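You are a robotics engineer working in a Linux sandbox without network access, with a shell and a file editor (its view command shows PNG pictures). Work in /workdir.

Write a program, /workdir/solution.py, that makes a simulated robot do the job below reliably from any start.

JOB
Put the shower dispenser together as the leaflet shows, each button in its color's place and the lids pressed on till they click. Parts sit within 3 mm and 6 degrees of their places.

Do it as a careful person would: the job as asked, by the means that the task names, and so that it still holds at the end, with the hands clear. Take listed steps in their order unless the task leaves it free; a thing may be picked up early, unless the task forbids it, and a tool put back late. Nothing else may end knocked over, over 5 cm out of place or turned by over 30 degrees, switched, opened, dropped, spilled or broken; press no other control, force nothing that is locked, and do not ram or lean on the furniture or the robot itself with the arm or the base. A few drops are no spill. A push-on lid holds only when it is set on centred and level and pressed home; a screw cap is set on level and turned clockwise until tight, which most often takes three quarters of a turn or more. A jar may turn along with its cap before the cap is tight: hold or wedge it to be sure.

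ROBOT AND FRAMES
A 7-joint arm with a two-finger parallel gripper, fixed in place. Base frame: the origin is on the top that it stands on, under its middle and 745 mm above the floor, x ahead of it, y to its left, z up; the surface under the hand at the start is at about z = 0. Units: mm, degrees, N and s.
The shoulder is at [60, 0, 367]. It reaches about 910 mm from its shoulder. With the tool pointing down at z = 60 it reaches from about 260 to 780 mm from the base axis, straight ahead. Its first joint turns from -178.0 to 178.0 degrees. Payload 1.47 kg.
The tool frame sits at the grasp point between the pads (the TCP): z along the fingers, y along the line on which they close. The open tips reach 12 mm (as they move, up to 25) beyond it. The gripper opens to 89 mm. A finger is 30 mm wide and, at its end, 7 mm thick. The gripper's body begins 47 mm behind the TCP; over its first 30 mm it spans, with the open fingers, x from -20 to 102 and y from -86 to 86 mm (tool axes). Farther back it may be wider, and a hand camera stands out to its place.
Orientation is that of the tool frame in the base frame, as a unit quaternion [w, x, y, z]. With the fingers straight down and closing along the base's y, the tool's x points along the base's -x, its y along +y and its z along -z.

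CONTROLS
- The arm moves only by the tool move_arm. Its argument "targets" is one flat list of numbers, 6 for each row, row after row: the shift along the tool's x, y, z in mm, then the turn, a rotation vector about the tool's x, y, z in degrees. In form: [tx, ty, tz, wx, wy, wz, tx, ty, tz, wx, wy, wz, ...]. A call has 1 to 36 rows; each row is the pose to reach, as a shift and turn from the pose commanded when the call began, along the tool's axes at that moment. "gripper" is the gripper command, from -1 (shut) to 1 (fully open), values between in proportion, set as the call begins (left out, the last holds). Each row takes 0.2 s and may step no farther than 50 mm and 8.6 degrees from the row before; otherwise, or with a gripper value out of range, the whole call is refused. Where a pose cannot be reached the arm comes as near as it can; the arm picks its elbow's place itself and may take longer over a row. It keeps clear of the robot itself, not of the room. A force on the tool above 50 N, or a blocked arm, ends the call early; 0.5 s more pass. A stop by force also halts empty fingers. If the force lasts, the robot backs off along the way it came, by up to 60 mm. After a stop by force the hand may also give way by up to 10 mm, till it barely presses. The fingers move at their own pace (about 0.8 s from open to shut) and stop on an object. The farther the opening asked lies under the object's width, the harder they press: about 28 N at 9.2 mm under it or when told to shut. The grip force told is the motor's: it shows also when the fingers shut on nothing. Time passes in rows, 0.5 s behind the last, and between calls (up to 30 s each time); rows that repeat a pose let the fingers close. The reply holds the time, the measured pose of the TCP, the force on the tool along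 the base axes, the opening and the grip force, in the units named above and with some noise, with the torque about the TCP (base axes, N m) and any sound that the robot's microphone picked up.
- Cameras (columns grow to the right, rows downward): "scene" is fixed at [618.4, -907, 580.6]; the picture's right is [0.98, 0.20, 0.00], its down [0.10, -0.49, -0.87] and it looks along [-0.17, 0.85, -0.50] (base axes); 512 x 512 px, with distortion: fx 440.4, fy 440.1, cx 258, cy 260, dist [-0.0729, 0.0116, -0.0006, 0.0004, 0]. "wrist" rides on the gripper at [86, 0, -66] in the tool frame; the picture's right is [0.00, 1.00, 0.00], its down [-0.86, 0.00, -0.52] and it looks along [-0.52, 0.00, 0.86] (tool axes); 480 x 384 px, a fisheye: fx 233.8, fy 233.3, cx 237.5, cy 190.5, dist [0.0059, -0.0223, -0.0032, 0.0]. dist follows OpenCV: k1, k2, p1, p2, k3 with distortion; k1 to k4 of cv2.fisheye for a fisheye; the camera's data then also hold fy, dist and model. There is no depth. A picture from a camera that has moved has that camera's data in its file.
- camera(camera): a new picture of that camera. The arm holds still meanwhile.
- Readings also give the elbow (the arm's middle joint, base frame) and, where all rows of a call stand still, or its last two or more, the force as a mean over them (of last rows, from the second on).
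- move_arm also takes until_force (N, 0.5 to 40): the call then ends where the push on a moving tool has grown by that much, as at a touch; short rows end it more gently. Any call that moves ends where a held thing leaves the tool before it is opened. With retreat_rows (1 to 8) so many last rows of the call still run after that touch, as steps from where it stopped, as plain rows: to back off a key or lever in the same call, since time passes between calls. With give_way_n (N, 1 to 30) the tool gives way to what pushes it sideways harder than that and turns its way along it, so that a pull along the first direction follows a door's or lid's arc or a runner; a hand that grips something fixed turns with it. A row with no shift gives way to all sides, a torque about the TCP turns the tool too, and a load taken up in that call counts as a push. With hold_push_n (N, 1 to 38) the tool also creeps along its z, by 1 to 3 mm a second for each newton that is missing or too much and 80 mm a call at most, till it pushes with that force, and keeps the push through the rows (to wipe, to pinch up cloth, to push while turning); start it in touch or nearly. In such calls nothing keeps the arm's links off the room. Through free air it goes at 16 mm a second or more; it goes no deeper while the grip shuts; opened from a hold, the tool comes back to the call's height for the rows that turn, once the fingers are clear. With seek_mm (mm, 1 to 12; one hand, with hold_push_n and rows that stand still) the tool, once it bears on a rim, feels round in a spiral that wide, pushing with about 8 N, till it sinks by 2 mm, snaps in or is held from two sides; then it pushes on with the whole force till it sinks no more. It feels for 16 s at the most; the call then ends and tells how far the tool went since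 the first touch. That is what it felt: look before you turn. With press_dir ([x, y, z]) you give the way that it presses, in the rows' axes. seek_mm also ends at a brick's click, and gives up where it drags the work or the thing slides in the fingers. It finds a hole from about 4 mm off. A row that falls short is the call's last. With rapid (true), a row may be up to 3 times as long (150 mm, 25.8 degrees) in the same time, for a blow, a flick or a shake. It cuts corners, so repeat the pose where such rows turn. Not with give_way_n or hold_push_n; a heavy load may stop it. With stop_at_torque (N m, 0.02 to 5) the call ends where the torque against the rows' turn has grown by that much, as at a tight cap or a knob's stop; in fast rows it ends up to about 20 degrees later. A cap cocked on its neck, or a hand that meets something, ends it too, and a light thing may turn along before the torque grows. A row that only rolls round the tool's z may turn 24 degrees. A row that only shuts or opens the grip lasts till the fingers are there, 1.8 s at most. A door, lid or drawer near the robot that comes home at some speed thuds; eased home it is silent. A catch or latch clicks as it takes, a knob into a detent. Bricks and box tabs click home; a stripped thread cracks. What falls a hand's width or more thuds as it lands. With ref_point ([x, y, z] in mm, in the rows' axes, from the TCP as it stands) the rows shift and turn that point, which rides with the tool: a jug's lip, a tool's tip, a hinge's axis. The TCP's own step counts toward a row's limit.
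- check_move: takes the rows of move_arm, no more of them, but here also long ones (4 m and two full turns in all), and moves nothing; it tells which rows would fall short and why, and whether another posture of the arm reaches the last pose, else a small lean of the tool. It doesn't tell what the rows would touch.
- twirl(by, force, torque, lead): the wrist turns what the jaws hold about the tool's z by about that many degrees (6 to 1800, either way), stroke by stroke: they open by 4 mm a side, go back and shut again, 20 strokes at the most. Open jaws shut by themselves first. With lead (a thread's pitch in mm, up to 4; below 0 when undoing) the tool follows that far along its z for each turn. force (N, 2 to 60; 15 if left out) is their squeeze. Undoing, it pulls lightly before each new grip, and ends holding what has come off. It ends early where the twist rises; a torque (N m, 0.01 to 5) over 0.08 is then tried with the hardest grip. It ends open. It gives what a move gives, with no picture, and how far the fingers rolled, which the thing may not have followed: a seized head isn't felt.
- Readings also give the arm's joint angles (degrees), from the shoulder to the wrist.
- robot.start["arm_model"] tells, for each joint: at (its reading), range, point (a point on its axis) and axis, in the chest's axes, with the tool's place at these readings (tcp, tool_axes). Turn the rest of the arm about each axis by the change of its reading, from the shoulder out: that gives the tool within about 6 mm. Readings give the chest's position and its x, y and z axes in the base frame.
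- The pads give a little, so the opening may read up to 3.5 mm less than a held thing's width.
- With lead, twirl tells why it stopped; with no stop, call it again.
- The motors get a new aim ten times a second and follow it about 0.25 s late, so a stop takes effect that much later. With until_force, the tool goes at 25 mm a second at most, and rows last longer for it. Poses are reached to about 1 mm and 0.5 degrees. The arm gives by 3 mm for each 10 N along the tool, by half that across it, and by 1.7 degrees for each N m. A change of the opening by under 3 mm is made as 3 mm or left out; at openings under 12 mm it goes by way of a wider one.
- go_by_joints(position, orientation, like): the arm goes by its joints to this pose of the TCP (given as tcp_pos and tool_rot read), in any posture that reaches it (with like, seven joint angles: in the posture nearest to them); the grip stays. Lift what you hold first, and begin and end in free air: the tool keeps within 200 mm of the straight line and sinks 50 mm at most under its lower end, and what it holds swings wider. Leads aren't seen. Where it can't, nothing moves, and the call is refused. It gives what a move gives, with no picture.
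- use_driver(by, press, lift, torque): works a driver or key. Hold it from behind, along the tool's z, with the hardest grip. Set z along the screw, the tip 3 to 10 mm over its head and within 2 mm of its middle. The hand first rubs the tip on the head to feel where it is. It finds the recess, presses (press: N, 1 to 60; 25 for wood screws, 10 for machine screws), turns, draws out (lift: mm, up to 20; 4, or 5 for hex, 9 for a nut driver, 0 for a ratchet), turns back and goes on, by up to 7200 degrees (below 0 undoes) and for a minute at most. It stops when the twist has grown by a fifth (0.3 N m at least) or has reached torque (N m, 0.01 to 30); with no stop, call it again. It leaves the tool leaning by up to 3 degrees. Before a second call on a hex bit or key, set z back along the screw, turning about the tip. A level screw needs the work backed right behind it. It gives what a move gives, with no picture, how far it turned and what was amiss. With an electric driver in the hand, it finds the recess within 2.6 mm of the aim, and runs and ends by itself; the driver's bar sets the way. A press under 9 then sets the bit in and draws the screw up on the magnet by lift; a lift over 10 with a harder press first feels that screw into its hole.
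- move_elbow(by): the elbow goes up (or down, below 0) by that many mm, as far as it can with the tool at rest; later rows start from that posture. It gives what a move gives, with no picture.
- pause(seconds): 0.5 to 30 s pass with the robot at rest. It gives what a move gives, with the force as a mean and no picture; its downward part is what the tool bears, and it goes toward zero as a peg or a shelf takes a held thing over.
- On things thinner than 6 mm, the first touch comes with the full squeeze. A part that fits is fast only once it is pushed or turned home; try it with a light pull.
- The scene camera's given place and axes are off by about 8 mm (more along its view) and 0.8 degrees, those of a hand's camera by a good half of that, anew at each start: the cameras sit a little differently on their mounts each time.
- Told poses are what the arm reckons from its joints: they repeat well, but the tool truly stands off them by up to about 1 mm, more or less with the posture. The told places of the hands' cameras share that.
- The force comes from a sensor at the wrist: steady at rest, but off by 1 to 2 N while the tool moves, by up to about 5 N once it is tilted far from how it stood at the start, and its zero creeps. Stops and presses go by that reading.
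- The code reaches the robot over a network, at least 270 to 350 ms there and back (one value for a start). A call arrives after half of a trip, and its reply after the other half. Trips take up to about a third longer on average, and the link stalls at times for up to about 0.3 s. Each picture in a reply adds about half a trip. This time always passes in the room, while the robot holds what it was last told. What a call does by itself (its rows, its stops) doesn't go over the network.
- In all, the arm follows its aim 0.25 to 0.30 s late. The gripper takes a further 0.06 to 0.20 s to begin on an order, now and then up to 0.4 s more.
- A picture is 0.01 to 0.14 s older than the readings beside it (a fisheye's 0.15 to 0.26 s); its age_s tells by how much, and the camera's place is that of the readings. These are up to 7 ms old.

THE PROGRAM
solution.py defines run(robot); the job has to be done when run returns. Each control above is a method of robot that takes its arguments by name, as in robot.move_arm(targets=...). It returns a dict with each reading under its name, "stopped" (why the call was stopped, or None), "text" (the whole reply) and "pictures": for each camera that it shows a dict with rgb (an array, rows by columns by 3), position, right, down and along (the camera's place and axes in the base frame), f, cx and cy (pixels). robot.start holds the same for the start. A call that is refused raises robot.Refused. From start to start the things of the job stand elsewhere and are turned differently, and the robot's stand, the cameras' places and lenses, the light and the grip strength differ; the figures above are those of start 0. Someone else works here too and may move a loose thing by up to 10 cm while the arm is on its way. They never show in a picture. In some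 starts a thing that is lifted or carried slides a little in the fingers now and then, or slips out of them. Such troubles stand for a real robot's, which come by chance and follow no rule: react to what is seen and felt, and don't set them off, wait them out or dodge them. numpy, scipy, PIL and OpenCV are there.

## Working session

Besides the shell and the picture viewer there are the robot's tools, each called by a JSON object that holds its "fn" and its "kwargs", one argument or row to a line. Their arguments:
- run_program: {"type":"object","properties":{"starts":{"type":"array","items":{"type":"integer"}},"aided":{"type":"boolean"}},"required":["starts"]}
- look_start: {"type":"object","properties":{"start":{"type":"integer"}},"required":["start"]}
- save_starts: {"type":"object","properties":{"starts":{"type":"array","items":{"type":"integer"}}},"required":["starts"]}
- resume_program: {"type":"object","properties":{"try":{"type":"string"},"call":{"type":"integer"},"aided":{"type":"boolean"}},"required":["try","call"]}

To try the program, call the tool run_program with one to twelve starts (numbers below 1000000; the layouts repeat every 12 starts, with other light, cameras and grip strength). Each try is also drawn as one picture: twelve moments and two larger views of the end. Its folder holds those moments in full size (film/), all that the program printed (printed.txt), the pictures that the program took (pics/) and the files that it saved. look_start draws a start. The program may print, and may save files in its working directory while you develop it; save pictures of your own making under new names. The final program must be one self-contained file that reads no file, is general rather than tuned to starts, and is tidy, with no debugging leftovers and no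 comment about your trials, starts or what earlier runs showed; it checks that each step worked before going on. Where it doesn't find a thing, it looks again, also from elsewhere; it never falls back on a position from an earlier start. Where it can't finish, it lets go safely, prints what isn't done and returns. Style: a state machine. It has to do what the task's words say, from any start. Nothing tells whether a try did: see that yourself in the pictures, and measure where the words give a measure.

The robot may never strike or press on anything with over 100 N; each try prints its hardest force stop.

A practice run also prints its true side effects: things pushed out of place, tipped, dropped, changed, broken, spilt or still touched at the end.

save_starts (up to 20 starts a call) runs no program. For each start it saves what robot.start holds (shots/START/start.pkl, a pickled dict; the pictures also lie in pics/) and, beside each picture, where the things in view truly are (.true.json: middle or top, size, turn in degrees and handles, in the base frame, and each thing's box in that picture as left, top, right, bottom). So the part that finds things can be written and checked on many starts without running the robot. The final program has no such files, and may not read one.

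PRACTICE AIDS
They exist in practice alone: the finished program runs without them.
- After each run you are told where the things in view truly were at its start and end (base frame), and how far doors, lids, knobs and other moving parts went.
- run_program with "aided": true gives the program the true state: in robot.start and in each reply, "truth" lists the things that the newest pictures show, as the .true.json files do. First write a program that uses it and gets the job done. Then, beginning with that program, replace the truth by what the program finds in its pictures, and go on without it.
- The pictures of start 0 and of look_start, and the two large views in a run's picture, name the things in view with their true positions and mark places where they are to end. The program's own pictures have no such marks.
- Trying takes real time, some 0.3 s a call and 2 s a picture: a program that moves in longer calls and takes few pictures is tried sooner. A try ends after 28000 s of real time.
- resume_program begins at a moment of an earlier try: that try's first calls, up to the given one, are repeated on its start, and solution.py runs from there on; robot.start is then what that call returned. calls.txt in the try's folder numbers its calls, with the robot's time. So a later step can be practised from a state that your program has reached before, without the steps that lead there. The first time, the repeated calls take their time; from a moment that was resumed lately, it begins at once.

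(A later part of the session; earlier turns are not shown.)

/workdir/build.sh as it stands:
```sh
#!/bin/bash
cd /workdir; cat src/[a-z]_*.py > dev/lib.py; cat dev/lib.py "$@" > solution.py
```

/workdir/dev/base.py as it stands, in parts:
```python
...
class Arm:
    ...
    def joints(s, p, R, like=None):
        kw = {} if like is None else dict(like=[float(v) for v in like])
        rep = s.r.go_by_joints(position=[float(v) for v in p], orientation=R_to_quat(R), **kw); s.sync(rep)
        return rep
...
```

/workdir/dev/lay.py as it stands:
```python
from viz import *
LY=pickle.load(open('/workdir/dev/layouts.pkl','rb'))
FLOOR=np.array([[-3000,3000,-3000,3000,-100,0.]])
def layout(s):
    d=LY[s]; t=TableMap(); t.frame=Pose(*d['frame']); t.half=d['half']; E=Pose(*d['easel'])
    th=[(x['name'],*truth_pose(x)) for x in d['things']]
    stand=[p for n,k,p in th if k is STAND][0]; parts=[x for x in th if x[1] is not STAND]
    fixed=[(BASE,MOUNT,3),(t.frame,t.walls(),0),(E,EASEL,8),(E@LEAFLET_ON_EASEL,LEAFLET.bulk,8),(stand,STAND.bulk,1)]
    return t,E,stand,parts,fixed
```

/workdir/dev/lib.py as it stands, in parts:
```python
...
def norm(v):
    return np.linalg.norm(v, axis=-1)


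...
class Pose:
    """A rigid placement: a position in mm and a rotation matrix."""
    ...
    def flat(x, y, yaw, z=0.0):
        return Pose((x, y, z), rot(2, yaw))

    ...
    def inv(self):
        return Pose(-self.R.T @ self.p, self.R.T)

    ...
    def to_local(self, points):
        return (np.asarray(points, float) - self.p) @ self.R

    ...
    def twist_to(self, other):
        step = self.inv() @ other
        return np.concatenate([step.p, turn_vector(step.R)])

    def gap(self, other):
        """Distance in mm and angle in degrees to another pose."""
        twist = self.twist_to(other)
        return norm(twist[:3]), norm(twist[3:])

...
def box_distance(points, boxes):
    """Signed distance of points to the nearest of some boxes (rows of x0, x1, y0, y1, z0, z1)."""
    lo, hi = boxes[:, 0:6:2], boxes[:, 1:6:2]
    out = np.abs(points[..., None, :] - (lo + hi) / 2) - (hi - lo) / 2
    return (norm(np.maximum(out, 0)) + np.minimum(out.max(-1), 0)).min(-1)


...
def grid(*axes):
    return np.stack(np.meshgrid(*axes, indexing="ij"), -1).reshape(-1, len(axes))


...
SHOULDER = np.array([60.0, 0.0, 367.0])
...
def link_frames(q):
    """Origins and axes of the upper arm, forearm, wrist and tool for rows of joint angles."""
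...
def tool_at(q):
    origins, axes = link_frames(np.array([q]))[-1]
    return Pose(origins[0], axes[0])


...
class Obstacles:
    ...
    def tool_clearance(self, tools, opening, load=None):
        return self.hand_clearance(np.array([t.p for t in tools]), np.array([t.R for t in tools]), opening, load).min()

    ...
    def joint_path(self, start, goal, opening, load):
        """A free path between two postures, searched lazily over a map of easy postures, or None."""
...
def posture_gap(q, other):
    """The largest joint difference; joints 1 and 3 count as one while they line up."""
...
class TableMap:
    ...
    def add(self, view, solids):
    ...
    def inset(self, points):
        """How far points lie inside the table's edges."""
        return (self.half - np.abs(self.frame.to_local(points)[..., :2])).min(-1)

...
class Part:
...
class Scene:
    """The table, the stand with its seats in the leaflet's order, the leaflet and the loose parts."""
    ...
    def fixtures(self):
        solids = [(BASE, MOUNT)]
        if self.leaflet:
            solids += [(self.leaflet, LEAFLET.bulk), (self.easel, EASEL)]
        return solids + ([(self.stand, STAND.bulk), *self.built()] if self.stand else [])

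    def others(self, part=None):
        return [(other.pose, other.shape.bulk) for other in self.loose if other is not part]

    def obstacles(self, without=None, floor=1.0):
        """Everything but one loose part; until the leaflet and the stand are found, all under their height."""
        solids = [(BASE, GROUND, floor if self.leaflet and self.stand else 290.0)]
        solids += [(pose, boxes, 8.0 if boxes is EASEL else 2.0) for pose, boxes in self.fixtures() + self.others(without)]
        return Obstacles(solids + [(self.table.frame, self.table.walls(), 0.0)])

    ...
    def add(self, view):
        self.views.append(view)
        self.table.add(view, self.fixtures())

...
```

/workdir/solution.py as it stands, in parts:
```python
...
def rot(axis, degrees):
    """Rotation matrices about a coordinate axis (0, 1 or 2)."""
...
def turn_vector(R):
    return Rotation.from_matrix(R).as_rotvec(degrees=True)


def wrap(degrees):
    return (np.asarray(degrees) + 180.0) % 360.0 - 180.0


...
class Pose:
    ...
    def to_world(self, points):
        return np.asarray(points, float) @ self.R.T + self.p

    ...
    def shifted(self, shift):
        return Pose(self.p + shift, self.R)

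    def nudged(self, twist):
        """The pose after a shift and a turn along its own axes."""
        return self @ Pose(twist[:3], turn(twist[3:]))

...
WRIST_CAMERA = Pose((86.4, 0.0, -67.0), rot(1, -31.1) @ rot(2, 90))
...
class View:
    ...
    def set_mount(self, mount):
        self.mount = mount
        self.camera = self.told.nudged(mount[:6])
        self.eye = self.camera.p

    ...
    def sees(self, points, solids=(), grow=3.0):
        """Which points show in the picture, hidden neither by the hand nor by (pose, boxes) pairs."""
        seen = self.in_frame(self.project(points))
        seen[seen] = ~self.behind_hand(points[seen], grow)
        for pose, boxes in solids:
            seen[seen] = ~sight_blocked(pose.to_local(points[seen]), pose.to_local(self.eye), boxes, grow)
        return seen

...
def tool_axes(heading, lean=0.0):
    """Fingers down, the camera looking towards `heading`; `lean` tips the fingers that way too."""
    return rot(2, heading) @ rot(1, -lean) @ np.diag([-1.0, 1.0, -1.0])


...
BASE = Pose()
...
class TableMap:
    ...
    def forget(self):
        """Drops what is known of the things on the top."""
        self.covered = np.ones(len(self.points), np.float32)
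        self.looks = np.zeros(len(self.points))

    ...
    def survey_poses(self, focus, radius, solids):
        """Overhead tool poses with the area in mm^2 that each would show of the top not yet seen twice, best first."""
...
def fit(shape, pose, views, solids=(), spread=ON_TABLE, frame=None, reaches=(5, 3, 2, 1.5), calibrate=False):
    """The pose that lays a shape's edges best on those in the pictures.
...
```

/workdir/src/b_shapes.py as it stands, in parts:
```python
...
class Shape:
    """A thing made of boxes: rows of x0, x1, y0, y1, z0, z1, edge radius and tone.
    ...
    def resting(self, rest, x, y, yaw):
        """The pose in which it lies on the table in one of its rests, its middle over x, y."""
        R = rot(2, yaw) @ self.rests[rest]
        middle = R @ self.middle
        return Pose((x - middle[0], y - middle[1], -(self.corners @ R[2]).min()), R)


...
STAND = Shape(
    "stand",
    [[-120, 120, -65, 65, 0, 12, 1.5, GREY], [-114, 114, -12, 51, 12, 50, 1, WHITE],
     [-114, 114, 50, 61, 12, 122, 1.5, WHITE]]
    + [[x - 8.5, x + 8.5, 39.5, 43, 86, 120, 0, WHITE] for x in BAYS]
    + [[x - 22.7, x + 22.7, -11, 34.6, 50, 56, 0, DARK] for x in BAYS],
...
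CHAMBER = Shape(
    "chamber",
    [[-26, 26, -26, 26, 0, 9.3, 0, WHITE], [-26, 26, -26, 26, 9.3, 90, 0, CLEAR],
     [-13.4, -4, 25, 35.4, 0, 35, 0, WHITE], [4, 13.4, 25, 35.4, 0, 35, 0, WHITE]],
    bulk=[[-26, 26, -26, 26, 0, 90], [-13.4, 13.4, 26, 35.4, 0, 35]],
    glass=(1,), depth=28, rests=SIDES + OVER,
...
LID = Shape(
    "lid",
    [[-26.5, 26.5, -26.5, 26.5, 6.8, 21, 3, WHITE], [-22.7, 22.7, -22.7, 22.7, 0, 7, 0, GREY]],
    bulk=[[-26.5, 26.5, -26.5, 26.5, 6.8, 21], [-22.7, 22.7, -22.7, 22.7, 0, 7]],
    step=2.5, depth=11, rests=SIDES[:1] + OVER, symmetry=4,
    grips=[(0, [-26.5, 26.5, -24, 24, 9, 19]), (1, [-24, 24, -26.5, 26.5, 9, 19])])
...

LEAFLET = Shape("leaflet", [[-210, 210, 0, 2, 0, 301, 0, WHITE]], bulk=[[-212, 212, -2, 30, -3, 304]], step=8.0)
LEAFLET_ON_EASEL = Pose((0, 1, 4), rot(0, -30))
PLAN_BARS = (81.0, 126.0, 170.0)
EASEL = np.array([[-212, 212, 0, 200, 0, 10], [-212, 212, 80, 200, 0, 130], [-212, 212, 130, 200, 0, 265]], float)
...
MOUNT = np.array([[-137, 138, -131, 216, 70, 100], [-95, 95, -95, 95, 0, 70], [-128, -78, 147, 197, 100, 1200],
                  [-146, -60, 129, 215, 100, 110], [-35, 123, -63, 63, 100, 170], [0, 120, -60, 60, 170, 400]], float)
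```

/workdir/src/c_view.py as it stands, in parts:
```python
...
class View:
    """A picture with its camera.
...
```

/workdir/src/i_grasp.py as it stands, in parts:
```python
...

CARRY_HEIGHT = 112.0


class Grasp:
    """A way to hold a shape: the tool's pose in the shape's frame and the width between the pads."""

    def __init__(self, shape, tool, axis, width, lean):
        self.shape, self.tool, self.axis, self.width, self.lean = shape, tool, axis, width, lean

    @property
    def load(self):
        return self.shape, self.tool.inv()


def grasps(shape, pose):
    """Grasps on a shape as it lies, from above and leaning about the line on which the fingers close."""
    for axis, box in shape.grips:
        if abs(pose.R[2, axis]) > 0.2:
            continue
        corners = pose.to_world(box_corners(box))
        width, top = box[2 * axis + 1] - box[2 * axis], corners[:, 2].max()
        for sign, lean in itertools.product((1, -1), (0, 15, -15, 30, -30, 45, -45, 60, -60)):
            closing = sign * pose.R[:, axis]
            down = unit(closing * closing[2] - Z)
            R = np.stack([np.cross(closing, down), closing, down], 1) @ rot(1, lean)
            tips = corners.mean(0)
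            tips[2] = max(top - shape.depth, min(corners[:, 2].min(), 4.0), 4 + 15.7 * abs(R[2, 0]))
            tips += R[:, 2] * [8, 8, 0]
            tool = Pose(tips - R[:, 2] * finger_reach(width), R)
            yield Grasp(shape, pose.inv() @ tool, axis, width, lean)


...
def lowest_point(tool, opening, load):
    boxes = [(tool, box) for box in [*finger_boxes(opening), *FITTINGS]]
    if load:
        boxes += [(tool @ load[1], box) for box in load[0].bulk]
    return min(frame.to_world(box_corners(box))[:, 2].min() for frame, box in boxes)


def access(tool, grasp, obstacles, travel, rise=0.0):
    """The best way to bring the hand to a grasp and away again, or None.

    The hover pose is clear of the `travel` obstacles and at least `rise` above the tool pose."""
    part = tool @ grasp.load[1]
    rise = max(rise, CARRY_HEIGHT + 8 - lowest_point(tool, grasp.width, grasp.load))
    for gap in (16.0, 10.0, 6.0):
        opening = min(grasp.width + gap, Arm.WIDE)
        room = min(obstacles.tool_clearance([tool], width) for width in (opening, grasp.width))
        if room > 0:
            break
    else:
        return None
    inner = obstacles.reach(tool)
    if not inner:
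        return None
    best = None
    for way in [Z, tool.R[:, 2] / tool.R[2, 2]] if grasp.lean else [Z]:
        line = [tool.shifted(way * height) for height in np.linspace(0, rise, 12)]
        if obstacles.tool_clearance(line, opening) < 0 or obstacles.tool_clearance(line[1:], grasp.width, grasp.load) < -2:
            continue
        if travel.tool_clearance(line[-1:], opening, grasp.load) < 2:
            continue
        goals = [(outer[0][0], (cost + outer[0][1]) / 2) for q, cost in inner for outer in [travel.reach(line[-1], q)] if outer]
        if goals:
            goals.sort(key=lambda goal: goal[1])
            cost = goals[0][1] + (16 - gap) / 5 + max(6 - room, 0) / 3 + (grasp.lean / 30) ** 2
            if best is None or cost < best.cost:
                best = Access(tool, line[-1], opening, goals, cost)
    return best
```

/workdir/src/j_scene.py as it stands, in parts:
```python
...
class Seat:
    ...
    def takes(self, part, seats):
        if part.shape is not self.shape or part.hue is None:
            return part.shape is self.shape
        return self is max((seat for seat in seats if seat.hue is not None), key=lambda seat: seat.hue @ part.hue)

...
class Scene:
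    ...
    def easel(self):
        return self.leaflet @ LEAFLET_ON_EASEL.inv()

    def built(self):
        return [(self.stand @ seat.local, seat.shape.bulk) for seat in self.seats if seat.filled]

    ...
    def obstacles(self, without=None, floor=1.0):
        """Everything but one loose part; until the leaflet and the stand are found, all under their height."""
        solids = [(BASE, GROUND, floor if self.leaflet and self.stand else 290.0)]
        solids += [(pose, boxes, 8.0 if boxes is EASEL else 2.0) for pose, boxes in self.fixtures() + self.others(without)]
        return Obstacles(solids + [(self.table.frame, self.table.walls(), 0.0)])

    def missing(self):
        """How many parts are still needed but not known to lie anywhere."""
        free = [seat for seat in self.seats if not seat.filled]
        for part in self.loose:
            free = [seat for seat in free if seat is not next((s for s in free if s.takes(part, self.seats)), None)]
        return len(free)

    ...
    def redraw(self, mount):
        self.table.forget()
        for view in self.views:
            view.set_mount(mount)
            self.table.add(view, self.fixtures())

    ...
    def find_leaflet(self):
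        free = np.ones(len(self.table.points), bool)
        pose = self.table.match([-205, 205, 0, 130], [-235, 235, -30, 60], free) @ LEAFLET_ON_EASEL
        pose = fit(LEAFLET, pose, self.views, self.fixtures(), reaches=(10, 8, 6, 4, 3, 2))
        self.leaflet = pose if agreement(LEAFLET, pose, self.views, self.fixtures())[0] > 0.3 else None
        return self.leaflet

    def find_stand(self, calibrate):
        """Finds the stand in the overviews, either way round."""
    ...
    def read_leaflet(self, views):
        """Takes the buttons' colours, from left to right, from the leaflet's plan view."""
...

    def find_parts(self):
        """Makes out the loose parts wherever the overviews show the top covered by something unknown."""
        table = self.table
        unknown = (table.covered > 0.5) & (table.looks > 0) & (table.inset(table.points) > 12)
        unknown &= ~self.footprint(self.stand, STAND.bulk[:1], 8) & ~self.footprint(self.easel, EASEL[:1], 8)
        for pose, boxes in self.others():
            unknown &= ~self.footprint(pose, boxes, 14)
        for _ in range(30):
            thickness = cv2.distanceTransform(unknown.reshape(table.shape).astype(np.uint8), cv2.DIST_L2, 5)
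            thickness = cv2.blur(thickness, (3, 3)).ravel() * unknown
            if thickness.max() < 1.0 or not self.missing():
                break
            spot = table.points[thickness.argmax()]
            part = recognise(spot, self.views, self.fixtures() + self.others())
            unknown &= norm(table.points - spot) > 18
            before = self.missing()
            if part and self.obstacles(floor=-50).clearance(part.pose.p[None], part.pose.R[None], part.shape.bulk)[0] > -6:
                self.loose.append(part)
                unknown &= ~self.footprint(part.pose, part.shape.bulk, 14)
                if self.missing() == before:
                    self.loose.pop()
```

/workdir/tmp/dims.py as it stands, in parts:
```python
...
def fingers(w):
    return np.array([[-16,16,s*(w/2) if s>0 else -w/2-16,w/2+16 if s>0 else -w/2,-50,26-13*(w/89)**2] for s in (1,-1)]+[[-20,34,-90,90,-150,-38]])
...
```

```bash
cd /workdir; export OMP_NUM_THREADS=1; cat > src/e_arm.py <<'E'


# ---------------------------------------------------------------- the arm


class Setback(Exception):
    """A step did not work out; `spot` is where the table needs a new look, if anywhere."""

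    def __init__(self, reason, spot=None):
        super().__init__(reason)
        self.spot = spot


class Arm:
    """Moves the robot in the base frame and keeps its latest readings.

    `load` is the held shape with its pose in the tool frame, or None."""

    WIDE = 88.9

    def __init__(self, robot):
        self.robot = robot
        self.mount = np.zeros(7)
        self.load = None
        self.grip_width = 0.0
        self.take_readings(robot.start)

    def take_readings(self, reply):
        w, x, y, z = reply["tool_rot"]
        self.pose = Pose(reply["tcp_pos"], Rotation.from_quat([x, y, z, w]).as_matrix())
        self.joints = np.array(reply["joint angles"], float)
        self.opening = float(reply["width"])
        self.force = np.array(reply["ft_force"], float)
        self.clicked = "click" in reply["text"]
        if self.load and self.opening < self.grip_width - 5:
            name, self.load = self.load[0].name, None
            raise Setback(f"the {name} slipped out of the fingers", self.pose.p)
        return reply["stopped"]

    def rows(self, target, step):
        twist = self.pose.twist_to(target)
        count = int(np.clip(np.ceil(norm(twist[:3]) / step), 1, 30))
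        count = int(max(count, np.ceil(norm(twist[:3]) / 48), np.ceil(norm(twist[3:]) / 8)))
        return [twist * (k + 1) / count for k in range(count)]

    def move(self, target, step=25.0, settle=1, opening=None, **options):
        """A straight move; returns why it was stopped, or None."""
        rows = self.rows(target, step)
        if opening is not None:
            options["gripper"] = float(np.clip(2 * opening / self.WIDE - 1, -1, 1))
        return self.take_readings(self.robot.move_arm(targets=np.ravel(rows + rows[-1:] * settle).tolist(), **options))

    def reach(self, target, **options):
        """A straight move that has to arrive."""
        stopped = self.move(target, **options)
        distance, angle = self.pose.gap(target)
        if distance > 5 or angle > 3:
            raise Setback(f"the arm fell {distance:.0f} mm short ({stopped})", self.pose.p)

    def set_opening(self, opening):
        self.move(self.pose, settle=4, opening=opening)

    def follow(self, path):
        """Goes along a joint path in legs short enough to stay near their straight lines; False if one is refused."""
        for start, end in zip(path, path[1:]):
            for q in np.linspace(start, end, self.legs(start, end) + 1)[1:]:
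                tool = tool_at(q)
                x, y, z, w = Rotation.from_matrix(tool.R).as_quat().tolist()
                try:
                    reply = self.robot.go_by_joints(position=tool.p.tolist(), orientation=[w, x, y, z], like=q.tolist())
                except self.robot.Refused:
                    return False
                if self.take_readings(reply) and self.pose.gap(tool)[0] > 5:
                    raise Setback(f"the arm was stopped on its way ({reply['stopped']})", self.pose.p)
                if posture_gap(self.joints[None], q)[0] > 12:
                    return False
        return True

    @staticmethod
    def legs(start, end):
        for count in range(1, 8):
            tcp = link_frames(np.linspace(start, end, 2 * count + 1))[-1][0]
            bulge = tcp[1::2] - (tcp[:-1:2] + tcp[2::2]) / 2
            if norm(bulge).max() < 90 and bulge[:, 2].min() > -25:
                break
        return count

    def look(self):
        view = View(self.robot.camera(camera="wrist")["pictures"]["wrist"], self.opening, self.mount)
        self.pose = view.tool
        return view
E
python - <<'E'
s=open('/workdir/src/i_grasp.py').read()
s=s.replace('''def access(tool, grasp, obstacles, travel, rise=0.0):
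    """The best way to bring the hand to a grasp and away again, or None.

    The hover pose is clear of the `travel` obstacles and at least `rise` above the tool pose."""
    part = tool @ grasp.load[1]
    rise = max(rise, CARRY_HEIGHT + 8 - lowest_point(tool, grasp.width, grasp.load))
''','''def access(pose, grasp, obstacles, travel, seat=None):
    """The best way to bring the hand to a grasp on a part at some pose and away again, or None.

    The hover pose is clear of the `travel` obstacles. Into a seat, the way is straight down."""
    tool = pose @ grasp.tool
    rise = CARRY_HEIGHT + 8 - lowest_point(tool, grasp.width, grasp.load)
    rise = max(rise, seat.entry + 40, 140 - pose.p[2]) if seat else rise
''')
s=s.replace("if grasp.lean else [Z]:","if tool.R[2, 2] > -0.99 and not seat else [Z]:")
s=s.replace('''        if obstacles.tool_clearance(line, opening) < 0 or obstacles.tool_clearance(line[1:], grasp.width, grasp.load) < -2:
            continue
''','''        if obstacles.tool_clearance(line, opening) < 0:
            continue
        if not seat and obstacles.tool_clearance(line[1:], grasp.width, grasp.load) < -2:
            continue
''')
s=s.replace("(grasp.lean / 30) ** 2","(np.arccos(np.clip(-tool.R[2, 2], -1, 1)) / 0.45) ** 2")
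s=s.replace('''    def __init__(self, shape, tool, axis, width, lean):
        self.shape, self.tool, self.axis, self.width, self.lean = shape, tool, axis, width, lean

    @property
    def load(self):
        return self.shape, self.tool.inv()
''','''    def __init__(self, shape, tool, width):
        self.shape, self.tool, self.width = shape, tool, width
        self.load = shape, tool.inv()

    @property
    def seats(self):
        """Whether the part can go into its seat in this grasp."""
        return self.tool.R[2, 2] < -0.8 and (abs(self.tool.R[0, 1]) > 0.9 or self.shape in (CHAMBER, LID))
''')
s=s.replace('''        for sign, lean in itertools.product((1, -1), (0, 15, -15, 30, -30, 45, -45, 60, -60)):
''','''        for sign, (lean, beyond) in itertools.product((1, -1), LEANS):
''')
s=s.replace("R[:, 2] * [8, 8, 0]","R[:, 2] * [beyond, beyond, 0]").replace("yield Grasp(shape, pose.inv() @ tool, axis, width, lean)","yield Grasp(shape, pose.inv() @ tool, width)")
s=s.replace("CARRY_HEIGHT = 112.0\n","""CARRY_HEIGHT = 112.0
# Leans of the fingers in degrees, each with how far the tips reach past the middle of the gripped faces.
LEANS = [(lean, 8) for lean in range(-60, 61, 15)] + [(-45, -3), (45, -3)]
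""")
s+='''

class Planner:
    """Chooses grasps, and resting places for changing a grasp, in a scene."""

    REGRASP_COST = 7.0

    def __init__(self, scene, part):
        self.scene, self.part, self.shape = scene, part, part.shape
        self.near = scene.obstacles(without=part)
        self.travel = scene.obstacles(without=part, floor=CARRY_HEIGHT)

    def picks(self, pose):
        """The grasps within reach on the part at some pose, with their ways in, the easiest first."""
        found = [(grasp, access(pose, grasp, self.near, self.travel)) for grasp in grasps(self.shape, pose)]
        return sorted([pair for pair in found if pair[1]], key=lambda pair: pair[1].cost)

    def seating(self, grasp, seat):
        """The best way into a seat with a grasp, as the seated pose and its access, or None."""
        found = []
        for quarter in range(self.shape.symmetry if grasp.seats else 0):
            pose = self.scene.stand @ seat.local @ Pose.flat(0, 0, 90 * quarter)
            way = access(pose, grasp, self.near, self.travel, seat)
            if way:
                way.cost += 1.0 + way.tool.R[:, 0] @ self.scene.stand.R[:, 1]
                found.append((pose, way))
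        return min(found, key=lambda pair: pair[1].cost, default=None)

    def direct(self, pose, seats, picks=None):
        """Ways to take the part from a pose straight to a seat: cost, grasp, way in and seat."""
        found = []
        for grasp, way in [pair for pair in (self.picks(pose) if picks is None else picks) if pair[0].seats][:5]:
            options = [(self.seating(grasp, seat), seat) for seat in seats]
            found += [(way.cost + option[1].cost, grasp, way, seat) for option, seat in options if option]
        return sorted(found, key=lambda plan: plan[0])

    def clearings(self):
        """A few well separated spots with room around them, in easy reach."""
        table = self.scene.table
        spots = grid(np.arange(-400, 700, 20), np.arange(-640, 641, 20), [25.0])
        reach, bearing = norm(spots[:, :2] - SHOULDER[:2]), np.arctan2(spots[:, 1], spots[:, 0] - SHOULDER[0])
        spots = spots[(reach > 270) & (reach < 590) & (np.abs(bearing) < 1.85) & (table.inset(spots) > 110)]
        room = np.min([box_distance(pose.to_local(spots), boxes) - (50 if boxes[:, 5].max() > 100 else 0)
                       for pose, boxes in self.scene.fixtures() + self.scene.others(self.part)], 0)
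        merit = np.where(room > 50, np.minimum(room, 130) - 0.04 * norm(spots - self.scene.stand.p), -np.inf)
        found = []
        while len(found) < 3 and merit.max(initial=-np.inf) > -np.inf:
            found.append(spots[merit.argmax()])
            merit[norm(spots - found[-1]) < 120] = -np.inf
        return found

    def staging(self, grasp, seats):
        """Where to set the part down from a grasp so that it is nearest to going in: cost, pose and access."""
        upright = sorted(range(len(self.shape.rests)), key=lambda rest: -round(self.shape.rests[rest][2, 2]))
        for rest in upright:
            R = self.shape.rests[rest] @ grasp.tool.R
            if abs(R[2, 1]) > 0.1 or R[2, 2] > -0.45:
                continue
            for spot in self.clearings():
                poses = [self.shape.resting(rest, spot[0], spot[1], yaw) for yaw in range(0, 360, 45)]
                ways = [(pose, access(pose, grasp, self.near, self.travel)) for pose in poses]
                for pose, way in sorted([pair for pair in ways if pair[1]], key=lambda pair: pair[1].cost)[:4]:
                    onward = self.direct(pose, seats) if rest == 0 and seats else []
                    if onward or rest or not seats:
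                        turns = 1 - round(self.shape.rests[rest][2, 2])
                        return way.cost + self.REGRASP_COST * (1 + 3 * turns) + (onward[0][0] if onward else 0), pose, way
        return None

    def plans(self, seats):
        """Ways to begin with the part, the best first: cost, grasp, way in, and a seat or None for a regrasp."""
        picks = self.picks(self.part.pose)
        found = self.direct(self.part.pose, seats, picks)
        if not found or found[0][0] > self.REGRASP_COST + 3:
            for grasp, way in picks[:3] if self.part.pose.R[2, 2] > 0.9 else picks:
                staged = self.staging(grasp, seats)
                found += [(way.cost + staged[0], grasp, way, None)] if staged else []
        return sorted(found, key=lambda plan: plan[0])
'''
open('/workdir/src/i_grasp.py','w').write(s)
E
cat > tmp/n.py <<'E'
import sys; sys.path.insert(0,'dev')
from lay import *
for s in map(int,sys.argv[1:]):
    t,E,stand,parts,fixed=layout(s)
    raw=pickle.load(open(f'runs/011_start{s}/survey.pkl','rb'))
    sc=Scene(); sc.table.add(View(raw[0]),sc.fixtures())
    for p in raw[1:]: sc.add(View(p,88.8))
    sc.stand=stand; sc.leaflet=E@LEAFLET_ON_EASEL; sc.loose=[Part(k,p) for n,k,p in parts]
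    q=np.array([0,-30,0,130,0,80,0.]); print('==',s)
    for seat in sc.seats:
        part=[p for p in sc.loose if p.shape is seat.shape][0]; t0=time.time()
        pl=Planner(sc,part); plans=pl.plans([seat]); t1=time.time()
        if not plans: print('NO PLAN',seat,part.spot)
        else:
            c,g,w,st=plans[0]; 
            for k,(goal,_) in enumerate(w.goals):
                path=pl.travel.joint_path(q,goal,w.opening,None)
                if path: break
            if not st or not path or k or c>8: print(seat,part.spot.round(),round(c,1),'direct' if st else 'REGRASP',g.width,round(np.degrees(np.arccos(-g.tool.R[2,2]))),'path',path and len(path),k,goal.round(),round(t1-t0,1),round(time.time()-t1,1))
        sc.loose.remove(part); seat.filled=True
E
./build.sh; (python tmp/n.py 0 1 2 3 4 5 > tmp/o1.txt 2>&1 &  python tmp/n.py 6 7 8 9 10 11 > tmp/o2.txt 2>&1; wait); cat tmp/o1.txt tmp/o2.txt
```

```text
== 0
left pump [166.  87.   0.] 18.9 REGRASP 68.0 45 path 3 0 [ -71.   19.   59.  144.    1.   68. -156.] 1.4 0.1
right pump [106. 272.   0.] 12.3 REGRASP 68.0 15 path 2 0 [ 64.  -2.  25. 152. -11.  43. -24.] 2.1 0.0
NO PLAN left lid [ 596. -329.    0.]
NO PLAN middle lid [757. -58.   0.]
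NO PLAN right lid [ 462. -289.    0.]
== 1
right pump [ 91. 237.   0.] 14.5 REGRASP 68.0 30 path 2 0 [ 63.  12.  12. 135.   4.  63.   9.] 3.2 0.0
NO PLAN left lid [572. 342.   0.]
NO PLAN middle lid [390. 410.   0.]
NO PLAN right lid [494.  88.   0.]
== 2
right pump [ 203. -136.    0.] 12.1 REGRASP 40.0 15 path 3 0 [  -3.   23.  -62.  142. -147.  -48.  -12.] 2.3 0.2
left button [252.  33.   0.] 4.0 direct 44.0 0 path None 3 [-84.  19. 107. 157. 145. -34.  57.] 0.6 0.9
right button [183.  -4.   0.] 13.3 REGRASP 44.0 15 path None 3 [ 109.  -28.  -96.  153.  145.  -46. -138.] 2.3 1.1
middle chamber [ 383. -640.    0.] 1.3 direct 52.0 0 path 2 2 [ 107.  -66. -151.   39.  -27.   80.  -57.] 0.5 0.5
right chamber [ 279. -767.    0.] 5.8 direct 52.0 30 path 2 2 [ 105.  -69. -161.   40.  -47.   58.   66.] 0.2 0.6
NO PLAN left lid [  -6. -394.    0.]
NO PLAN middle lid [ 216. -532.    0.]
NO PLAN right lid [ 199. -691.    0.]
== 3
left pump [186. 195.   0.] 8.1 direct 40.0 0 path 3 0 [ 127.   13.  -82.  147. -155.  -33. -135.] 0.4 0.1
middle pump [ 95. 280.   0.] 11.7 REGRASP 68.0 0 path 3 0 [  35.   19.   57.  138.  151.  -35. -141.] 2.9 0.1
middle button [459.  53.   0.] 11.9 REGRASP 16.0 0 path 2 0 [  5.   6.   3. 143.  -1.  31. -81.] 1.0 0.0
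NO PLAN left lid [ 675. -227.    0.]
NO PLAN middle lid [ 465. -217.    0.]
NO PLAN right lid [ 612. -471.    0.]
== 4
NO PLAN left lid [ 382. -309.    0.]
NO PLAN middle lid [ 470. -401.    0.]
NO PLAN right lid [ 751. -267.    0.]
== 5
middle pump [-184.  304.    0.] 11.5 REGRASP 40.0 15 path 3 0 [  58.   49.   73.  119.  -43.   67. -126.] 2.4 0.1
right pump [-95. 280.   0.] 12.1 REGRASP 40.0 15 path 3 0 [  64.   39.   56.  118.  155.  -50. -105.] 2.6 0.1
NO PLAN left lid [452.   3.   0.]
NO PLAN middle lid [356.  55.   0.]
NO PLAN right lid [419. 193.   0.]
== 6
left pump [186. -70.   0.] 8.5 direct 40.0 0 path 2 0 [ -70.  -14.   35.  162. -164.  -30.  132.] 0.2 0.0
NO PLAN left lid [ 124. -225.    0.]
NO PLAN middle lid [ 176. -479.    0.]
NO PLAN right lid [ 171. -381.    0.]
== 7
middle pump [316. 687.   0.] 15.1 REGRASP 68.0 15 path 2 0 [ 73.  55.  -7.  69.  15.  43. 153.] 2.7 0.0
NO PLAN left lid [383. 169.   0.]
NO PLAN middle lid [175. 130.   0.]
NO PLAN right lid [361.  58.   0.]
== 8
NO PLAN left lid [ 184. -434.    0.]
NO PLAN middle lid [ 218. -693.    0.]
NO PLAN right lid [ 148. -588.    0.]
== 9
left pump [159. 208.   0.] 13.4 REGRASP 40.0 30 path 2 0 [ 99.  11. -18. 137.  -8.  62. -15.] 1.6 0.0
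right pump [-79. 288.   0.] 12.1 REGRASP 40.0 15 path 3 0 [  74.   38.   47.  112.  157.  -55. -129.] 2.0 0.1
NO PLAN left lid [374. 414.   0.]
NO PLAN middle lid [718. 281.   0.]
NO PLAN right lid [798. 388.   0.]
== 10
left button [-99. 265.   0.] 16.8 REGRASP 16.0 30 path 2 0 [ 66.  41.  59. 115. -29.  78.  27.] 3.3 0.0
right button [-161.  180.    0.] 18.5 REGRASP 44.0 30 path 6 0 [-149.   47.  -71.  121.   35.   78.  -39.] 1.1 0.3
NO PLAN left lid [551. 460.   0.]
NO PLAN middle lid [736. 289.   0.]
NO PLAN right lid [449. 447.   0.]
== 11
left pump [-64. 252.   0.] 11.6 REGRASP 40.0 15 path 3 0 [  7.  20.  99. 152. -17.  46.  45.] 2.7 0.1
right pump [-197.   21.    0.] 11.6 REGRASP 40.0 15 path 5 0 [-152.   -9.  -17.  158.  -21.   43.  147.] 2.9 0.6
NO PLAN left lid [243. 398.   0.]
NO PLAN middle lid [154. 640.   0.]
NO PLAN right lid [241. 722.   0.]
```

```bash
cd /workdir; export OMP_NUM_THREADS=1; sed -i 's/step=2.5, depth=11,/step=2.5, depth=10,/' src/b_shapes.py; python - <<'E'
s=open('/workdir/src/j_scene.py').read()
s=s.replace('''        solids += [(pose, boxes, 8.0 if boxes is EASEL else 2.0) for pose, boxes in self.fixtures() + self.others(without)]
''','''        solids += [(pose, boxes, 1.5) for pose, boxes in self.fixtures() + self.others(without)]
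''')
open('/workdir/src/j_scene.py','w').write(s)
s=open('/workdir/src/b_shapes.py').read()
s=s.replace("bulk=[[-212, 212, -2, 30, -3, 304]]","bulk=[[-216, 216, -6, 30, -3, 308]]")
open('/workdir/src/b_shapes.py','w').write(s)
E
cat > src/k_job.py <<'E'


# ---------------------------------------------------------------- the job

IN_HAND = np.array([4.0, 0.3, 4.0, 0.3, 5.0, 0.3])
ON_STAND = np.array([1.5, 1.5, 4.0, 1.0, 1.0, 2.0])


class Assembly:
    """The state machine: each state does one step, checks it, and returns the next state."""

    MAX_SETBACKS = 30

    def __init__(self, robot):
        self.robot, self.arm, self.scene = robot, Arm(robot), Scene()
        self.focus = np.zeros(3), np.inf
        self.visited = []
        self.setbacks = 0
        self.part = self.grasp = self.way = self.seat = self.target = None
        self.hover = None

    def run(self):
        state = self.begin
        while state:
            try:
                state = state()
            except Setback as setback:
                print(f"Setback: {setback}.")
                self.setbacks += 1
                state = functools.partial(self.recover, setback.spot) if self.setbacks < self.MAX_SETBACKS else None
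        left = [str(seat) for seat in self.scene.seats if not seat.filled]
        print(f"Not done: {', '.join(left)}." if left else "The dispenser is put together.")

    # Getting about

    def travel(self, goals, obstacles, opening=None):
        """Takes the hand to one of some postures; False if there is no way."""
        opening = max(self.arm.opening, opening or 0)
        for goal, _ in goals:
            for _ in range(3):
                path = obstacles.joint_path(self.arm.joints, goal, opening, self.arm.load)
                if not path:
                    break
                if self.arm.follow(path):
                    return True
        return False

    def look_from(self, tools):
        """A picture from the first of some tool poses that the arm can get to, or None."""
        obstacles = self.scene.obstacles(without=self.part if self.arm.load else None, floor=CARRY_HEIGHT)
        for tool in tools:
            if obstacles.tool_clearance([tool], self.arm.opening, self.arm.load) > 15:
                goals = [goal for goal in obstacles.reach(tool) if goal[1] < 8]
                if self.travel(goals[:3], obstacles):
                    return self.arm.look()
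        return None

    def overview(self, least_area):
        """Adds the overview that shows most that is new, if it shows enough."""
        poses = self.scene.table.survey_poses(*self.focus, self.scene.fixtures())
        view = self.look_from(tool for area, tool in poses if area > least_area
                              and all(norm(tool.p - place) > 90 for place in self.visited))
        if view:
            self.visited.append(view.tool.p)
            self.scene.add(view)
        return view

    @staticmethod
    def aimed_at(point, heading, distance, lean=0.0):
        """The tool pose from which the camera looks straight at a point."""
        R = tool_axes(heading, lean)
        return Pose(point - R @ (WRIST_CAMERA.p + distance * WRIST_CAMERA.R[:, 2]), R)

    def stand_views(self, turn_by, distance):
        stand = self.scene.stand
        return [self.aimed_at(stand.to_world([0, 10, 60]), stand.yaw + 90 + turn_by + aside, distance + more, lean)
                for more in (0, 60) for aside, lean in itertools.product((0, 20, -20), (0, -20))]

    # States that look

    def begin(self):
        pictures, arm = self.robot.start["pictures"], self.arm
        self.scene.table.add(View(pictures["scene"]), self.scene.fixtures())
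        self.scene.add(View(pictures["wrist"], arm.opening))
        arm.move(arm.pose.shifted(max(360 - arm.pose.p[2], 0) * Z), opening=Arm.WIDE)
        return self.survey

    def survey(self):
        scene = self.scene
        while self.overview(40000 if self.focus[1] == np.inf else 8000):
            pass
        if not (scene.leaflet or scene.find_leaflet()):
            raise Setback("the leaflet was not found", np.full(3, np.nan))
        if scene.stand:
            views = [view for view in scene.views if view.sees(scene.stand.to_world(STAND.corners)).mean() > 0.6]
            if not views or agreement(STAND, scene.stand, views, scene.built())[0] > 0.4:
                return self.find_parts if self.arm.mount.any() else self.calibrate
        if not scene.find_stand(calibrate=not self.arm.mount.any()):
            raise Setback("the stand was not found", np.full(3, np.nan))
        return self.find_parts if self.arm.mount.any() else self.calibrate

    def calibrate(self):
        """Finds how the camera sits on the hand, from pictures of the stand from all sides."""
        scene = self.scene
        facing = wrap(np.degrees(np.arctan2(*(scene.stand.p - SHOULDER)[1::-1])) - scene.stand.yaw - 90)
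        turns = sorted((0, 90, 180, 270), key=lambda turn_by: (turn_by - facing) % 360)
        views = [view for turn_by in turns if (view := self.look_from(self.stand_views(turn_by, 230)))]
        for view in views:
            view.set_mount(scene.views[0].mount)
        if len(views) < 2:
            raise Setback("the stand could not be seen from close by", scene.stand.p)
        solids = [(BASE, MOUNT)]
        scene.stand = fit(STAND, scene.stand, views + scene.views, solids, reaches=(6, 4, 3, 2, 1.5, 1.5), calibrate=True)
        if agreement(STAND, scene.stand, views, solids)[0] < 0.45:
            raise Setback("the stand is not where it was seen", scene.stand.p)
        self.arm.mount = views[0].mount
        scene.views += views
        scene.redraw(self.arm.mount)
        scene.leaflet = fit(LEAFLET, scene.leaflet, scene.views, solids + [(scene.stand, STAND.bulk)])
        return self.find_parts

    def find_parts(self):
        scene = self.scene
        if not any(seat.hue is not None for seat in scene.seats) and not scene.read_leaflet(scene.views):
            plan = scene.leaflet.to_world([PLAN_BARS[1], 0, 45])
            view = self.look_from(self.aimed_at(plan, scene.easel.yaw + 90 + aside, distance)
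                                  for distance in (300, 380) for aside in (0, 30, -30))
            if not (view and scene.read_leaflet([view])):
                raise Setback("the leaflet could not be read", scene.leaflet.p)
        scene.loose = [part for part in scene.loose if not scene.table.looks[norm(scene.table.points - part.spot).argmin()]]
        scene.find_parts()
        while scene.missing():
            if self.focus[1] < np.inf:
                self.focus = np.zeros(3), np.inf
                return self.survey
            if not self.overview(1500):
                break
            scene.find_parts()
        return self.choose

    # States that work

    def choose(self):
        """Picks the next part of the leaflet's current step, and how to take it."""
        scene, arm = self.scene, self.arm
        step = next((seat.shape for seat in scene.seats if not seat.filled), None)
        if step is None:
            return self.finish
        free = [seat for seat in scene.seats if seat.shape is step and not seat.filled]
        parts = [part for part in scene.loose if part.shape is step]
        for part in sorted(parts, key=lambda part: (part is not self.part, norm(part.spot - scene.stand.p))):
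            planner = Planner(scene, part)
            for _, grasp, way, seat in planner.plans([seat for seat in free if seat.takes(part, scene.seats)])[:6]:
                if self.travel(way.goals[:4], planner.travel, way.opening):
                    self.part, self.grasp, self.way, self.seat = part, grasp, way, seat
                    return self.pick
        raise Setback(f"no {step.name} was found within reach", np.full(3, np.nan))

    def locate(self, views):
        """Brings the chosen part's pose up to date from close pictures."""
        part, solids = self.part, self.scene.fixtures() + self.scene.others(self.part)
        pose = fit(part.shape, part.pose, views, solids, reaches=(4, 3, 2, 1.5))
        if agreement(part.shape, pose, views[-1:], solids)[0] < 0.4:
            raise Setback(f"the {part.shape.name} is not where it was seen", part.spot)
        part.pose = pose

    def pick(self):
        arm, part, grasp, way = self.arm, self.part, self.grasp, self.way
        arm.move(way.hover, opening=way.opening, settle=3)
        self.hover = way.hover
        views = [arm.look()]
        self.locate(views)
        if self.turned_otherwise(views):
            return self.choose
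        out = way.hover.p - way.tool.p
        out *= (part.shape.depth + 14) / out[2]
        arm.reach((part.pose @ grasp.tool).shifted(out))
        views.append(arm.look())
        self.locate(views)
        tool = part.pose @ grasp.tool
        arm.move(tool.shifted(out * 0.8), settle=0)
        arm.move(tool, step=5, until_force=7)
        if arm.pose.gap(tool)[0] > 2.5:
            raise Setback(f"the fingers met something on their way to the {part.shape.name}", part.spot)
        arm.set_opening(0)
        if not -4 < arm.opening - grasp.width < 2:
            arm.set_opening(way.opening)
            raise Setback(f"the fingers did not close on the {part.shape.name}", part.spot)
        arm.load, arm.grip_width = grasp.load, arm.opening
        arm.reach(way.hover.shifted(tool.p - way.tool.p))
        self.hover = None
        return self.carry

    def turned_otherwise(self, views):
        return False

    def check_load(self, view):
        """Finds in a picture how the held part sits in the fingers."""
        shape, held = self.arm.load
        best = (0.0, None)
        slips = sorted(grid([0, -5, 5], [0], [0, 5, 10, -4], [0], [0, -10, 10], [0]), key=lambda slip: norm(slip * [1, 1, 1, 1, 0.5, 1]))
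        pads = view.tool @ Pose((0, 0, 12))
        for slip in slips:
            pose = pads.nudged(slip) @ pads.inv() @ view.tool @ held
            pose = fit(shape, pose, [view], spread=IN_HAND, frame=pads)
            best = max(best, (agreement(shape, pose, [view])[0], pose), key=lambda trial: trial[0])
            if best[0] > 0.55:
                break
        if best[0] < 0.3:
            raise Setback(f"it is unclear how the {shape.name} sits in the fingers")
        self.grasp = Grasp(shape, best[1].inv() @ view.tool, self.grasp.width)
        self.arm.load = self.grasp.load

    def carry(self):
        """Takes the held part over its seat, or to a clearing if it needs another grasp."""
        scene, arm, part = self.scene, self.arm, self.part
        self.check_load(arm.look())
        planner = Planner(scene, part)
        seating = self.seat and planner.seating(self.grasp, self.seat)
        if seating and self.travel(seating[1].goals, planner.travel):
            self.target, self.way = seating
            return self.insert
        free = [seat for seat in scene.seats if not seat.filled and seat.takes(part, scene.seats)]
        staging = planner.staging(self.grasp, free) or planner.staging(self.grasp, [])
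        if staging and self.travel(staging[2].goals, planner.travel):
            _, self.target, self.way = staging
            return self.set_down
        raise Setback(f"there is no way to put the {part.shape.name} anywhere")

    def set_down(self):
        arm, way = self.arm, self.way
        self.hover = way.hover
        self.check_load(arm.look())
        tool = self.target @ self.grasp.tool
        out = way.hover.p - way.tool.p
        arm.reach(tool.shifted(out * 15 / out[2]))
        arm.move(tool.shifted(-3 * Z), step=2, until_force=4)
        self.part.pose = Pose((arm.pose @ arm.load[1]).p * [1, 1, 0] + self.target.p * Z, self.target.R)
        self.release(way.opening)
        return self.choose

    def release(self, opening):
        self.arm.load = None
        self.arm.set_opening(opening)
        self.arm.move(Pose(self.hover.p + (self.arm.pose.p - self.way.tool.p) * [1, 1, 0], self.arm.pose.R))
        self.hover = None

    def sight_stand(self, view, pictures=()):
        """Brings the stand's pose up to date from a close picture."""
        scene, load = self.scene, self.arm.load
        solids = [(BASE, MOUNT)] + scene.built() + ([(view.tool @ load[1], load[0].bulk)] if load else [])
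        pose = fit(STAND, scene.stand, [view], solids, spread=np.array([2, 2, 0.4, 0.1, 0.1, 0.6]), reaches=(4, 3, 2, 1.5))
        if agreement(STAND, pose, [view], solids)[0] < 0.35:
            raise Setback("the stand is not where it was seen", scene.stand.p)
        return pose

    def insert(self):
        arm, scene, seat = self.arm, self.scene, self.seat
        self.hover = self.way.hover
        local = scene.stand.inv() @ self.target
        for height in (seat.entry + 14, seat.entry + 5):
            view = arm.look()
            self.check_load(view)
            tool = self.sight_stand(view) @ local @ self.grasp.tool
            arm.reach(tool.shifted(height * Z))
        arm.move(tool.shifted(-10 * Z), step=3, until_force=25)
        short = arm.pose.p[2] - tool.p[2]
        if short > 2.5:
            raise Setback(f"the {seat} stopped {short:.0f} mm short of its seat")
        self.release(self.way.opening)
        self.part.pose = self.target
        return self.verify

    def verify(self):
        scene, seat = self.scene, self.seat
        scene.loose.remove(self.part)
        seat.filled = True
        return self.choose

    def recover(self, spot):
        arm, scene = self.arm, self.scene
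        if self.hover:
            arm.move(self.hover)
            self.hover = None
        if arm.load:
            return self.carry
        if spot is not None:
            self.focus = (np.zeros(3), np.inf) if np.isnan(spot[0]) else (spot * [1, 1, 0], 220.0)
            self.visited, scene.views = [], []
            scene.table.forget()
            arm.set_opening(Arm.WIDE)
            return self.survey
        return self.choose

    def finish(self):
        self.arm.move(self.arm.pose.shifted(60 * Z))
        return None


def run(robot):
    Assembly(robot).run()
E
cat > dev/dbg.py <<'E'


# ======== development only
import pickle as _pk, time as _time, traceback as _tb
np.set_printoptions(precision=1, suppress=True, linewidth=170)
LOG = []; _f = open('log.txt', 'w')
def log(*a): print(*a, file=_f, flush=True)
class Spy:
    def __init__(self, robot): self.r = robot; self.start = robot.start; self.Refused = robot.Refused; self.t = 0; self.n = 0; self.truth = robot.start.get('truth')
    def __getattr__(self, name):
        fn = getattr(self.r, name)
        def call(**kw):
            self.n += 1
            try: r = fn(**kw)
            except self.Refused as e:
                log(f'   #{self.n} {name} REFUSED {e}', np.array(kw.get('like', []))); raise
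            self.t = r.get('time_s', self.t); self.last = r
            if name == 'camera': self.truth = r.get('truth'); self.pic = r['pictures'][kw['camera']]
            else:
                extra = {k: v for k, v in kw.items() if k not in ('targets', 'position', 'orientation', 'like')}
                snd = [l for l in r.get('text', '').split('\n') if any(w in l for w in ('sound', 'click', 'thud', 'seek', 'felt', 'first touch'))]
                log(f"   #{self.n} {self.t:.0f}s {name} {extra or ''} -> {np.array(r['tcp_pos'])} F{np.array(r['ft_force'])} w{r['width']}", r['stopped'] or '', *snd)
            return r
        return call
def _wrap(cls, name, after=None):
    fn = getattr(cls, name)
    def w(self, *a, **k):
        if after is None: log(f'{name} t={self.robot.t:.0f}', self.part.shape.name if self.part else '', self.seat or '')
        r = fn(self, *a, **k)
        if after: after(self, a, r)
        return r
    setattr(cls, name, w)
for _n in 'survey calibrate find_parts choose pick carry set_down insert verify recover finish press'.split():
    if hasattr(Assembly, _n): _wrap(Assembly, _n)
def _P(p): return None if p is None else (p.p, p.R)
JOB = None
def _look(self, a, view):
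    import sys
    f = sys._getframe(2); chain = []
    while f and len(chain) < 12: chain.append(f.f_code.co_name); f = f.f_back
    j = JOB; sc = j.scene
    LOG.append(dict(n=self.robot.n, pic=self.robot.pic, truth=self.robot.truth, opening=self.opening, mount=self.mount, where=[c for c in chain if c != 'w'][:2],
        load=self.load and (self.load[0].name, _P(self.load[1])), part=j.part and (j.part.shape.name, _P(j.part.pose)), stand=_P(sc.stand), leaflet=_P(sc.leaflet),
        loose=[(p.shape.name, _P(p.pose)) for p in sc.loose], filled=[s.filled for s in sc.seats], seat=j.seat and sc.seats.index(j.seat)))
    log(f'   #{self.robot.n} look {len(LOG) - 1}', LOG[-1]['where'])
_wrap(Arm, 'look', _look)
_agreement = agreement
def agreement(shape, pose, views, solids=()):
    import sys
    r = _agreement(shape, pose, views, solids); who = sys._getframe(1).f_code.co_name
    if who not in ('recognise',): log(f'     {who} {shape.name} agree {r[0]:.2f}/{r[1]} at {pose.p} rot {turn_vector(rot(2, -pose.yaw) @ pose.R)[:2]} yaw {pose.yaw:.1f}')
    return r
_wrap(Assembly, 'check_load', lambda s, a, r: log('     held', s.arm.load[1].p, turn_vector(s.arm.load[1].R.T @ tool_axes(90).T)))
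_wrap(Scene, 'find_parts', lambda s, a, r: log('     parts', [(p.shape.name, *p.spot[:2].round().astype(int).tolist(), round(p.pose.yaw), *([p.pose.R[2].round().tolist()] if p.pose.R[2, 2] < .9 else [])) for p in s.loose], 'missing', s.missing()))
_init = Setback.__init__
def _si(self, reason, *a, **k): log('SETBACK', reason); _init(self, reason, *a, **k)
Setback.__init__ = _si
def run(robot):
    global JOB
    JOB = Assembly(Spy(robot))
    if 'tweak' in globals(): tweak(JOB)
    try: JOB.run()
    except Exception: log(_tb.format_exc()); print(_tb.format_exc()[-900:])
    finally:
        _pk.dump(LOG, open('log.pkl', 'wb')); log('mount', np.round(JOB.arm.mount, 2).tolist())
E
cat > dev/t9.py <<'E'

def _pick(self):
    arm, part, grasp, way = self.arm, self.part, self.grasp, self.way
    arm.move(way.hover, opening=way.opening, settle=3)
    views = [arm.look()]
    try:
        self.locate(views)
        out = way.hover.p - way.tool.p
        out *= (part.shape.depth + 14) / out[2]
        arm.reach((part.pose @ grasp.tool).shifted(out))
        views.append(arm.look()); self.locate(views)
    except Setback: pass
    arm.move(way.hover)
    next(s for s in self.scene.seats if not s.filled and s.takes(part, self.scene.seats)).filled = True
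    part.shape = Shape('x', part.shape.boxes, part.shape.bulk)
    return self.choose
Assembly.pick = _pick; _wrap(Assembly, 'pick')
E
./build.sh dev/dbg.py dev/t9.py; python -c "import ast;ast.parse(open('solution.py').read())"
```

```text
(no output)
```

{"fn": "run_program", "kwargs": {
  "starts": [2,7],
  "aided": true
}}

```text
start 2: the program ran to its end; ended at 344 s after 152 calls; force stops 0; side effects: none; picture: runs/013_start2/film.png
truly, at the start (base frame, mm): dispenser stand middle [289.0, -389.0, 61.0], turned -173.0 degrees; pump middle [76.0, -215.0, 21.0], turned -52.0 degrees; orange button middle [252.0, 33.0, 15.0], turned -93.0 degrees; soap chamber middle [332.0, -539.0, 45.0], turned -173.0 degrees; pump middle [221.0, -256.0, 21.0], turned 120.0 degrees; purple button middle [112.0, -365.0, 15.0], turned 88.0 degrees; soap chamber middle [383.0, -640.0, 45.0], turned -178.0 degrees; pump middle [203.0, -136.0, 21.0], turned 10.0 degrees; green button middle [183.0, -4.0, 15.0], turned -87.0 degrees; soap chamber middle [279.0, -767.0, 45.0], turned -27.0 degrees; chamber lid middle [-6.0, -394.0, 11.0], turned 164.0 degrees; chamber lid middle [216.0, -532.0, 11.0], turned -80.0 degrees; chamber lid middle [199.0, -691.0, 11.0], turned -3.0 degrees; leaflet middle [442.0, -2.0, 133.0], turned -93.0 degrees
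truly, at the end (base frame, mm): dispenser stand middle [289.0, -389.0, 61.0], turned -173.0 degrees; pump middle [76.0, -215.0, 21.0], turned -52.0 degrees; orange button middle [252.0, 33.0, 15.0], turned -93.0 degrees; soap chamber middle [332.0, -539.0, 45.0], turned -173.0 degrees; pump middle [153.0, -253.0, 21.0], turned 116.0 degrees; purple button middle [112.0, -365.0, 15.0], turned 88.0 degrees; soap chamber middle [383.0, -640.0, 45.0], turned -178.0 degrees; pump middle [203.0, -136.0, 21.0], turned 10.0 degrees; green button middle [183.0, -4.0, 15.0], turned -87.0 degrees; soap chamber middle [279.0, -767.0, 45.0], turned -27.0 degrees; chamber lid middle [-6.0, -394.0, 11.0], turned 164.0 degrees; chamber lid middle [216.0, -532.0, 11.0], turned -80.0 degrees; chamber lid middle [199.0, -691.0, 11.0], turned -3.0 degrees
Setback: no chamber was found within reach.
The dispenser is put together.

start 7: the program ran to its end; ended at 253 s after 117 calls; force stops 0; side effects: none; picture: runs/013_start7/film.png
truly, at the start (base frame, mm): dispenser stand middle [199.0, 452.0, 61.0], turned -96.0 degrees; pump middle [213.0, 616.0, 21.0], turned -87.0 degrees; orange button middle [334.0, 759.0, 15.0], turned -49.0 degrees; soap chamber middle [279.0, 242.0, 45.0], turned 90.0 degrees; pump middle [316.0, 687.0, 21.0], turned -93.0 degrees; purple button middle [368.0, 420.0, 15.0], turned -9.0 degrees; soap chamber middle [429.0, 272.0, 45.0], turned 101.0 degrees; pump middle [350.0, 531.0, 21.0], turned -179.0 degrees; green button middle [328.0, 606.0, 15.0], turned -22.0 degrees; soap chamber middle [472.0, 59.0, 45.0], turned -47.0 degrees; chamber lid middle [383.0, 169.0, 11.0], turned -162.0 degrees; chamber lid middle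 [175.0, 130.0, 11.0], turned -22.0 degrees; chamber lid middle [361.0, 58.0, 11.0], turned -98.0 degrees
truly, at the end (base frame, mm): dispenser stand middle [199.0, 452.0, 61.0], turned -96.0 degrees; pump middle [204.0, 674.0, 21.0], turned -81.0 degrees; orange button middle [334.0, 759.0, 15.0], turned -49.0 degrees; soap chamber middle [279.0, 242.0, 45.0], turned 90.0 degrees; pump middle [316.0, 687.0, 21.0], turned -93.0 degrees; purple button middle [368.0, 420.0, 15.0], turned -9.0 degrees; soap chamber middle [429.0, 272.0, 45.0], turned 101.0 degrees; pump middle [350.0, 531.0, 21.0], turned -179.0 degrees; green button middle [328.0, 606.0, 15.0], turned -22.0 degrees; soap chamber middle [472.0, 59.0, 45.0], turned -47.0 degrees; chamber lid middle [383.0, 169.0, 11.0], turned -162.0 degrees; chamber lid middle [175.0, 130.0, 11.0], turned -22.0 degrees; chamber lid middle [361.0, 58.0, 11.0], turned -98.0 degrees
Setback: no button was found within reach.
The dispenser is put together.
```

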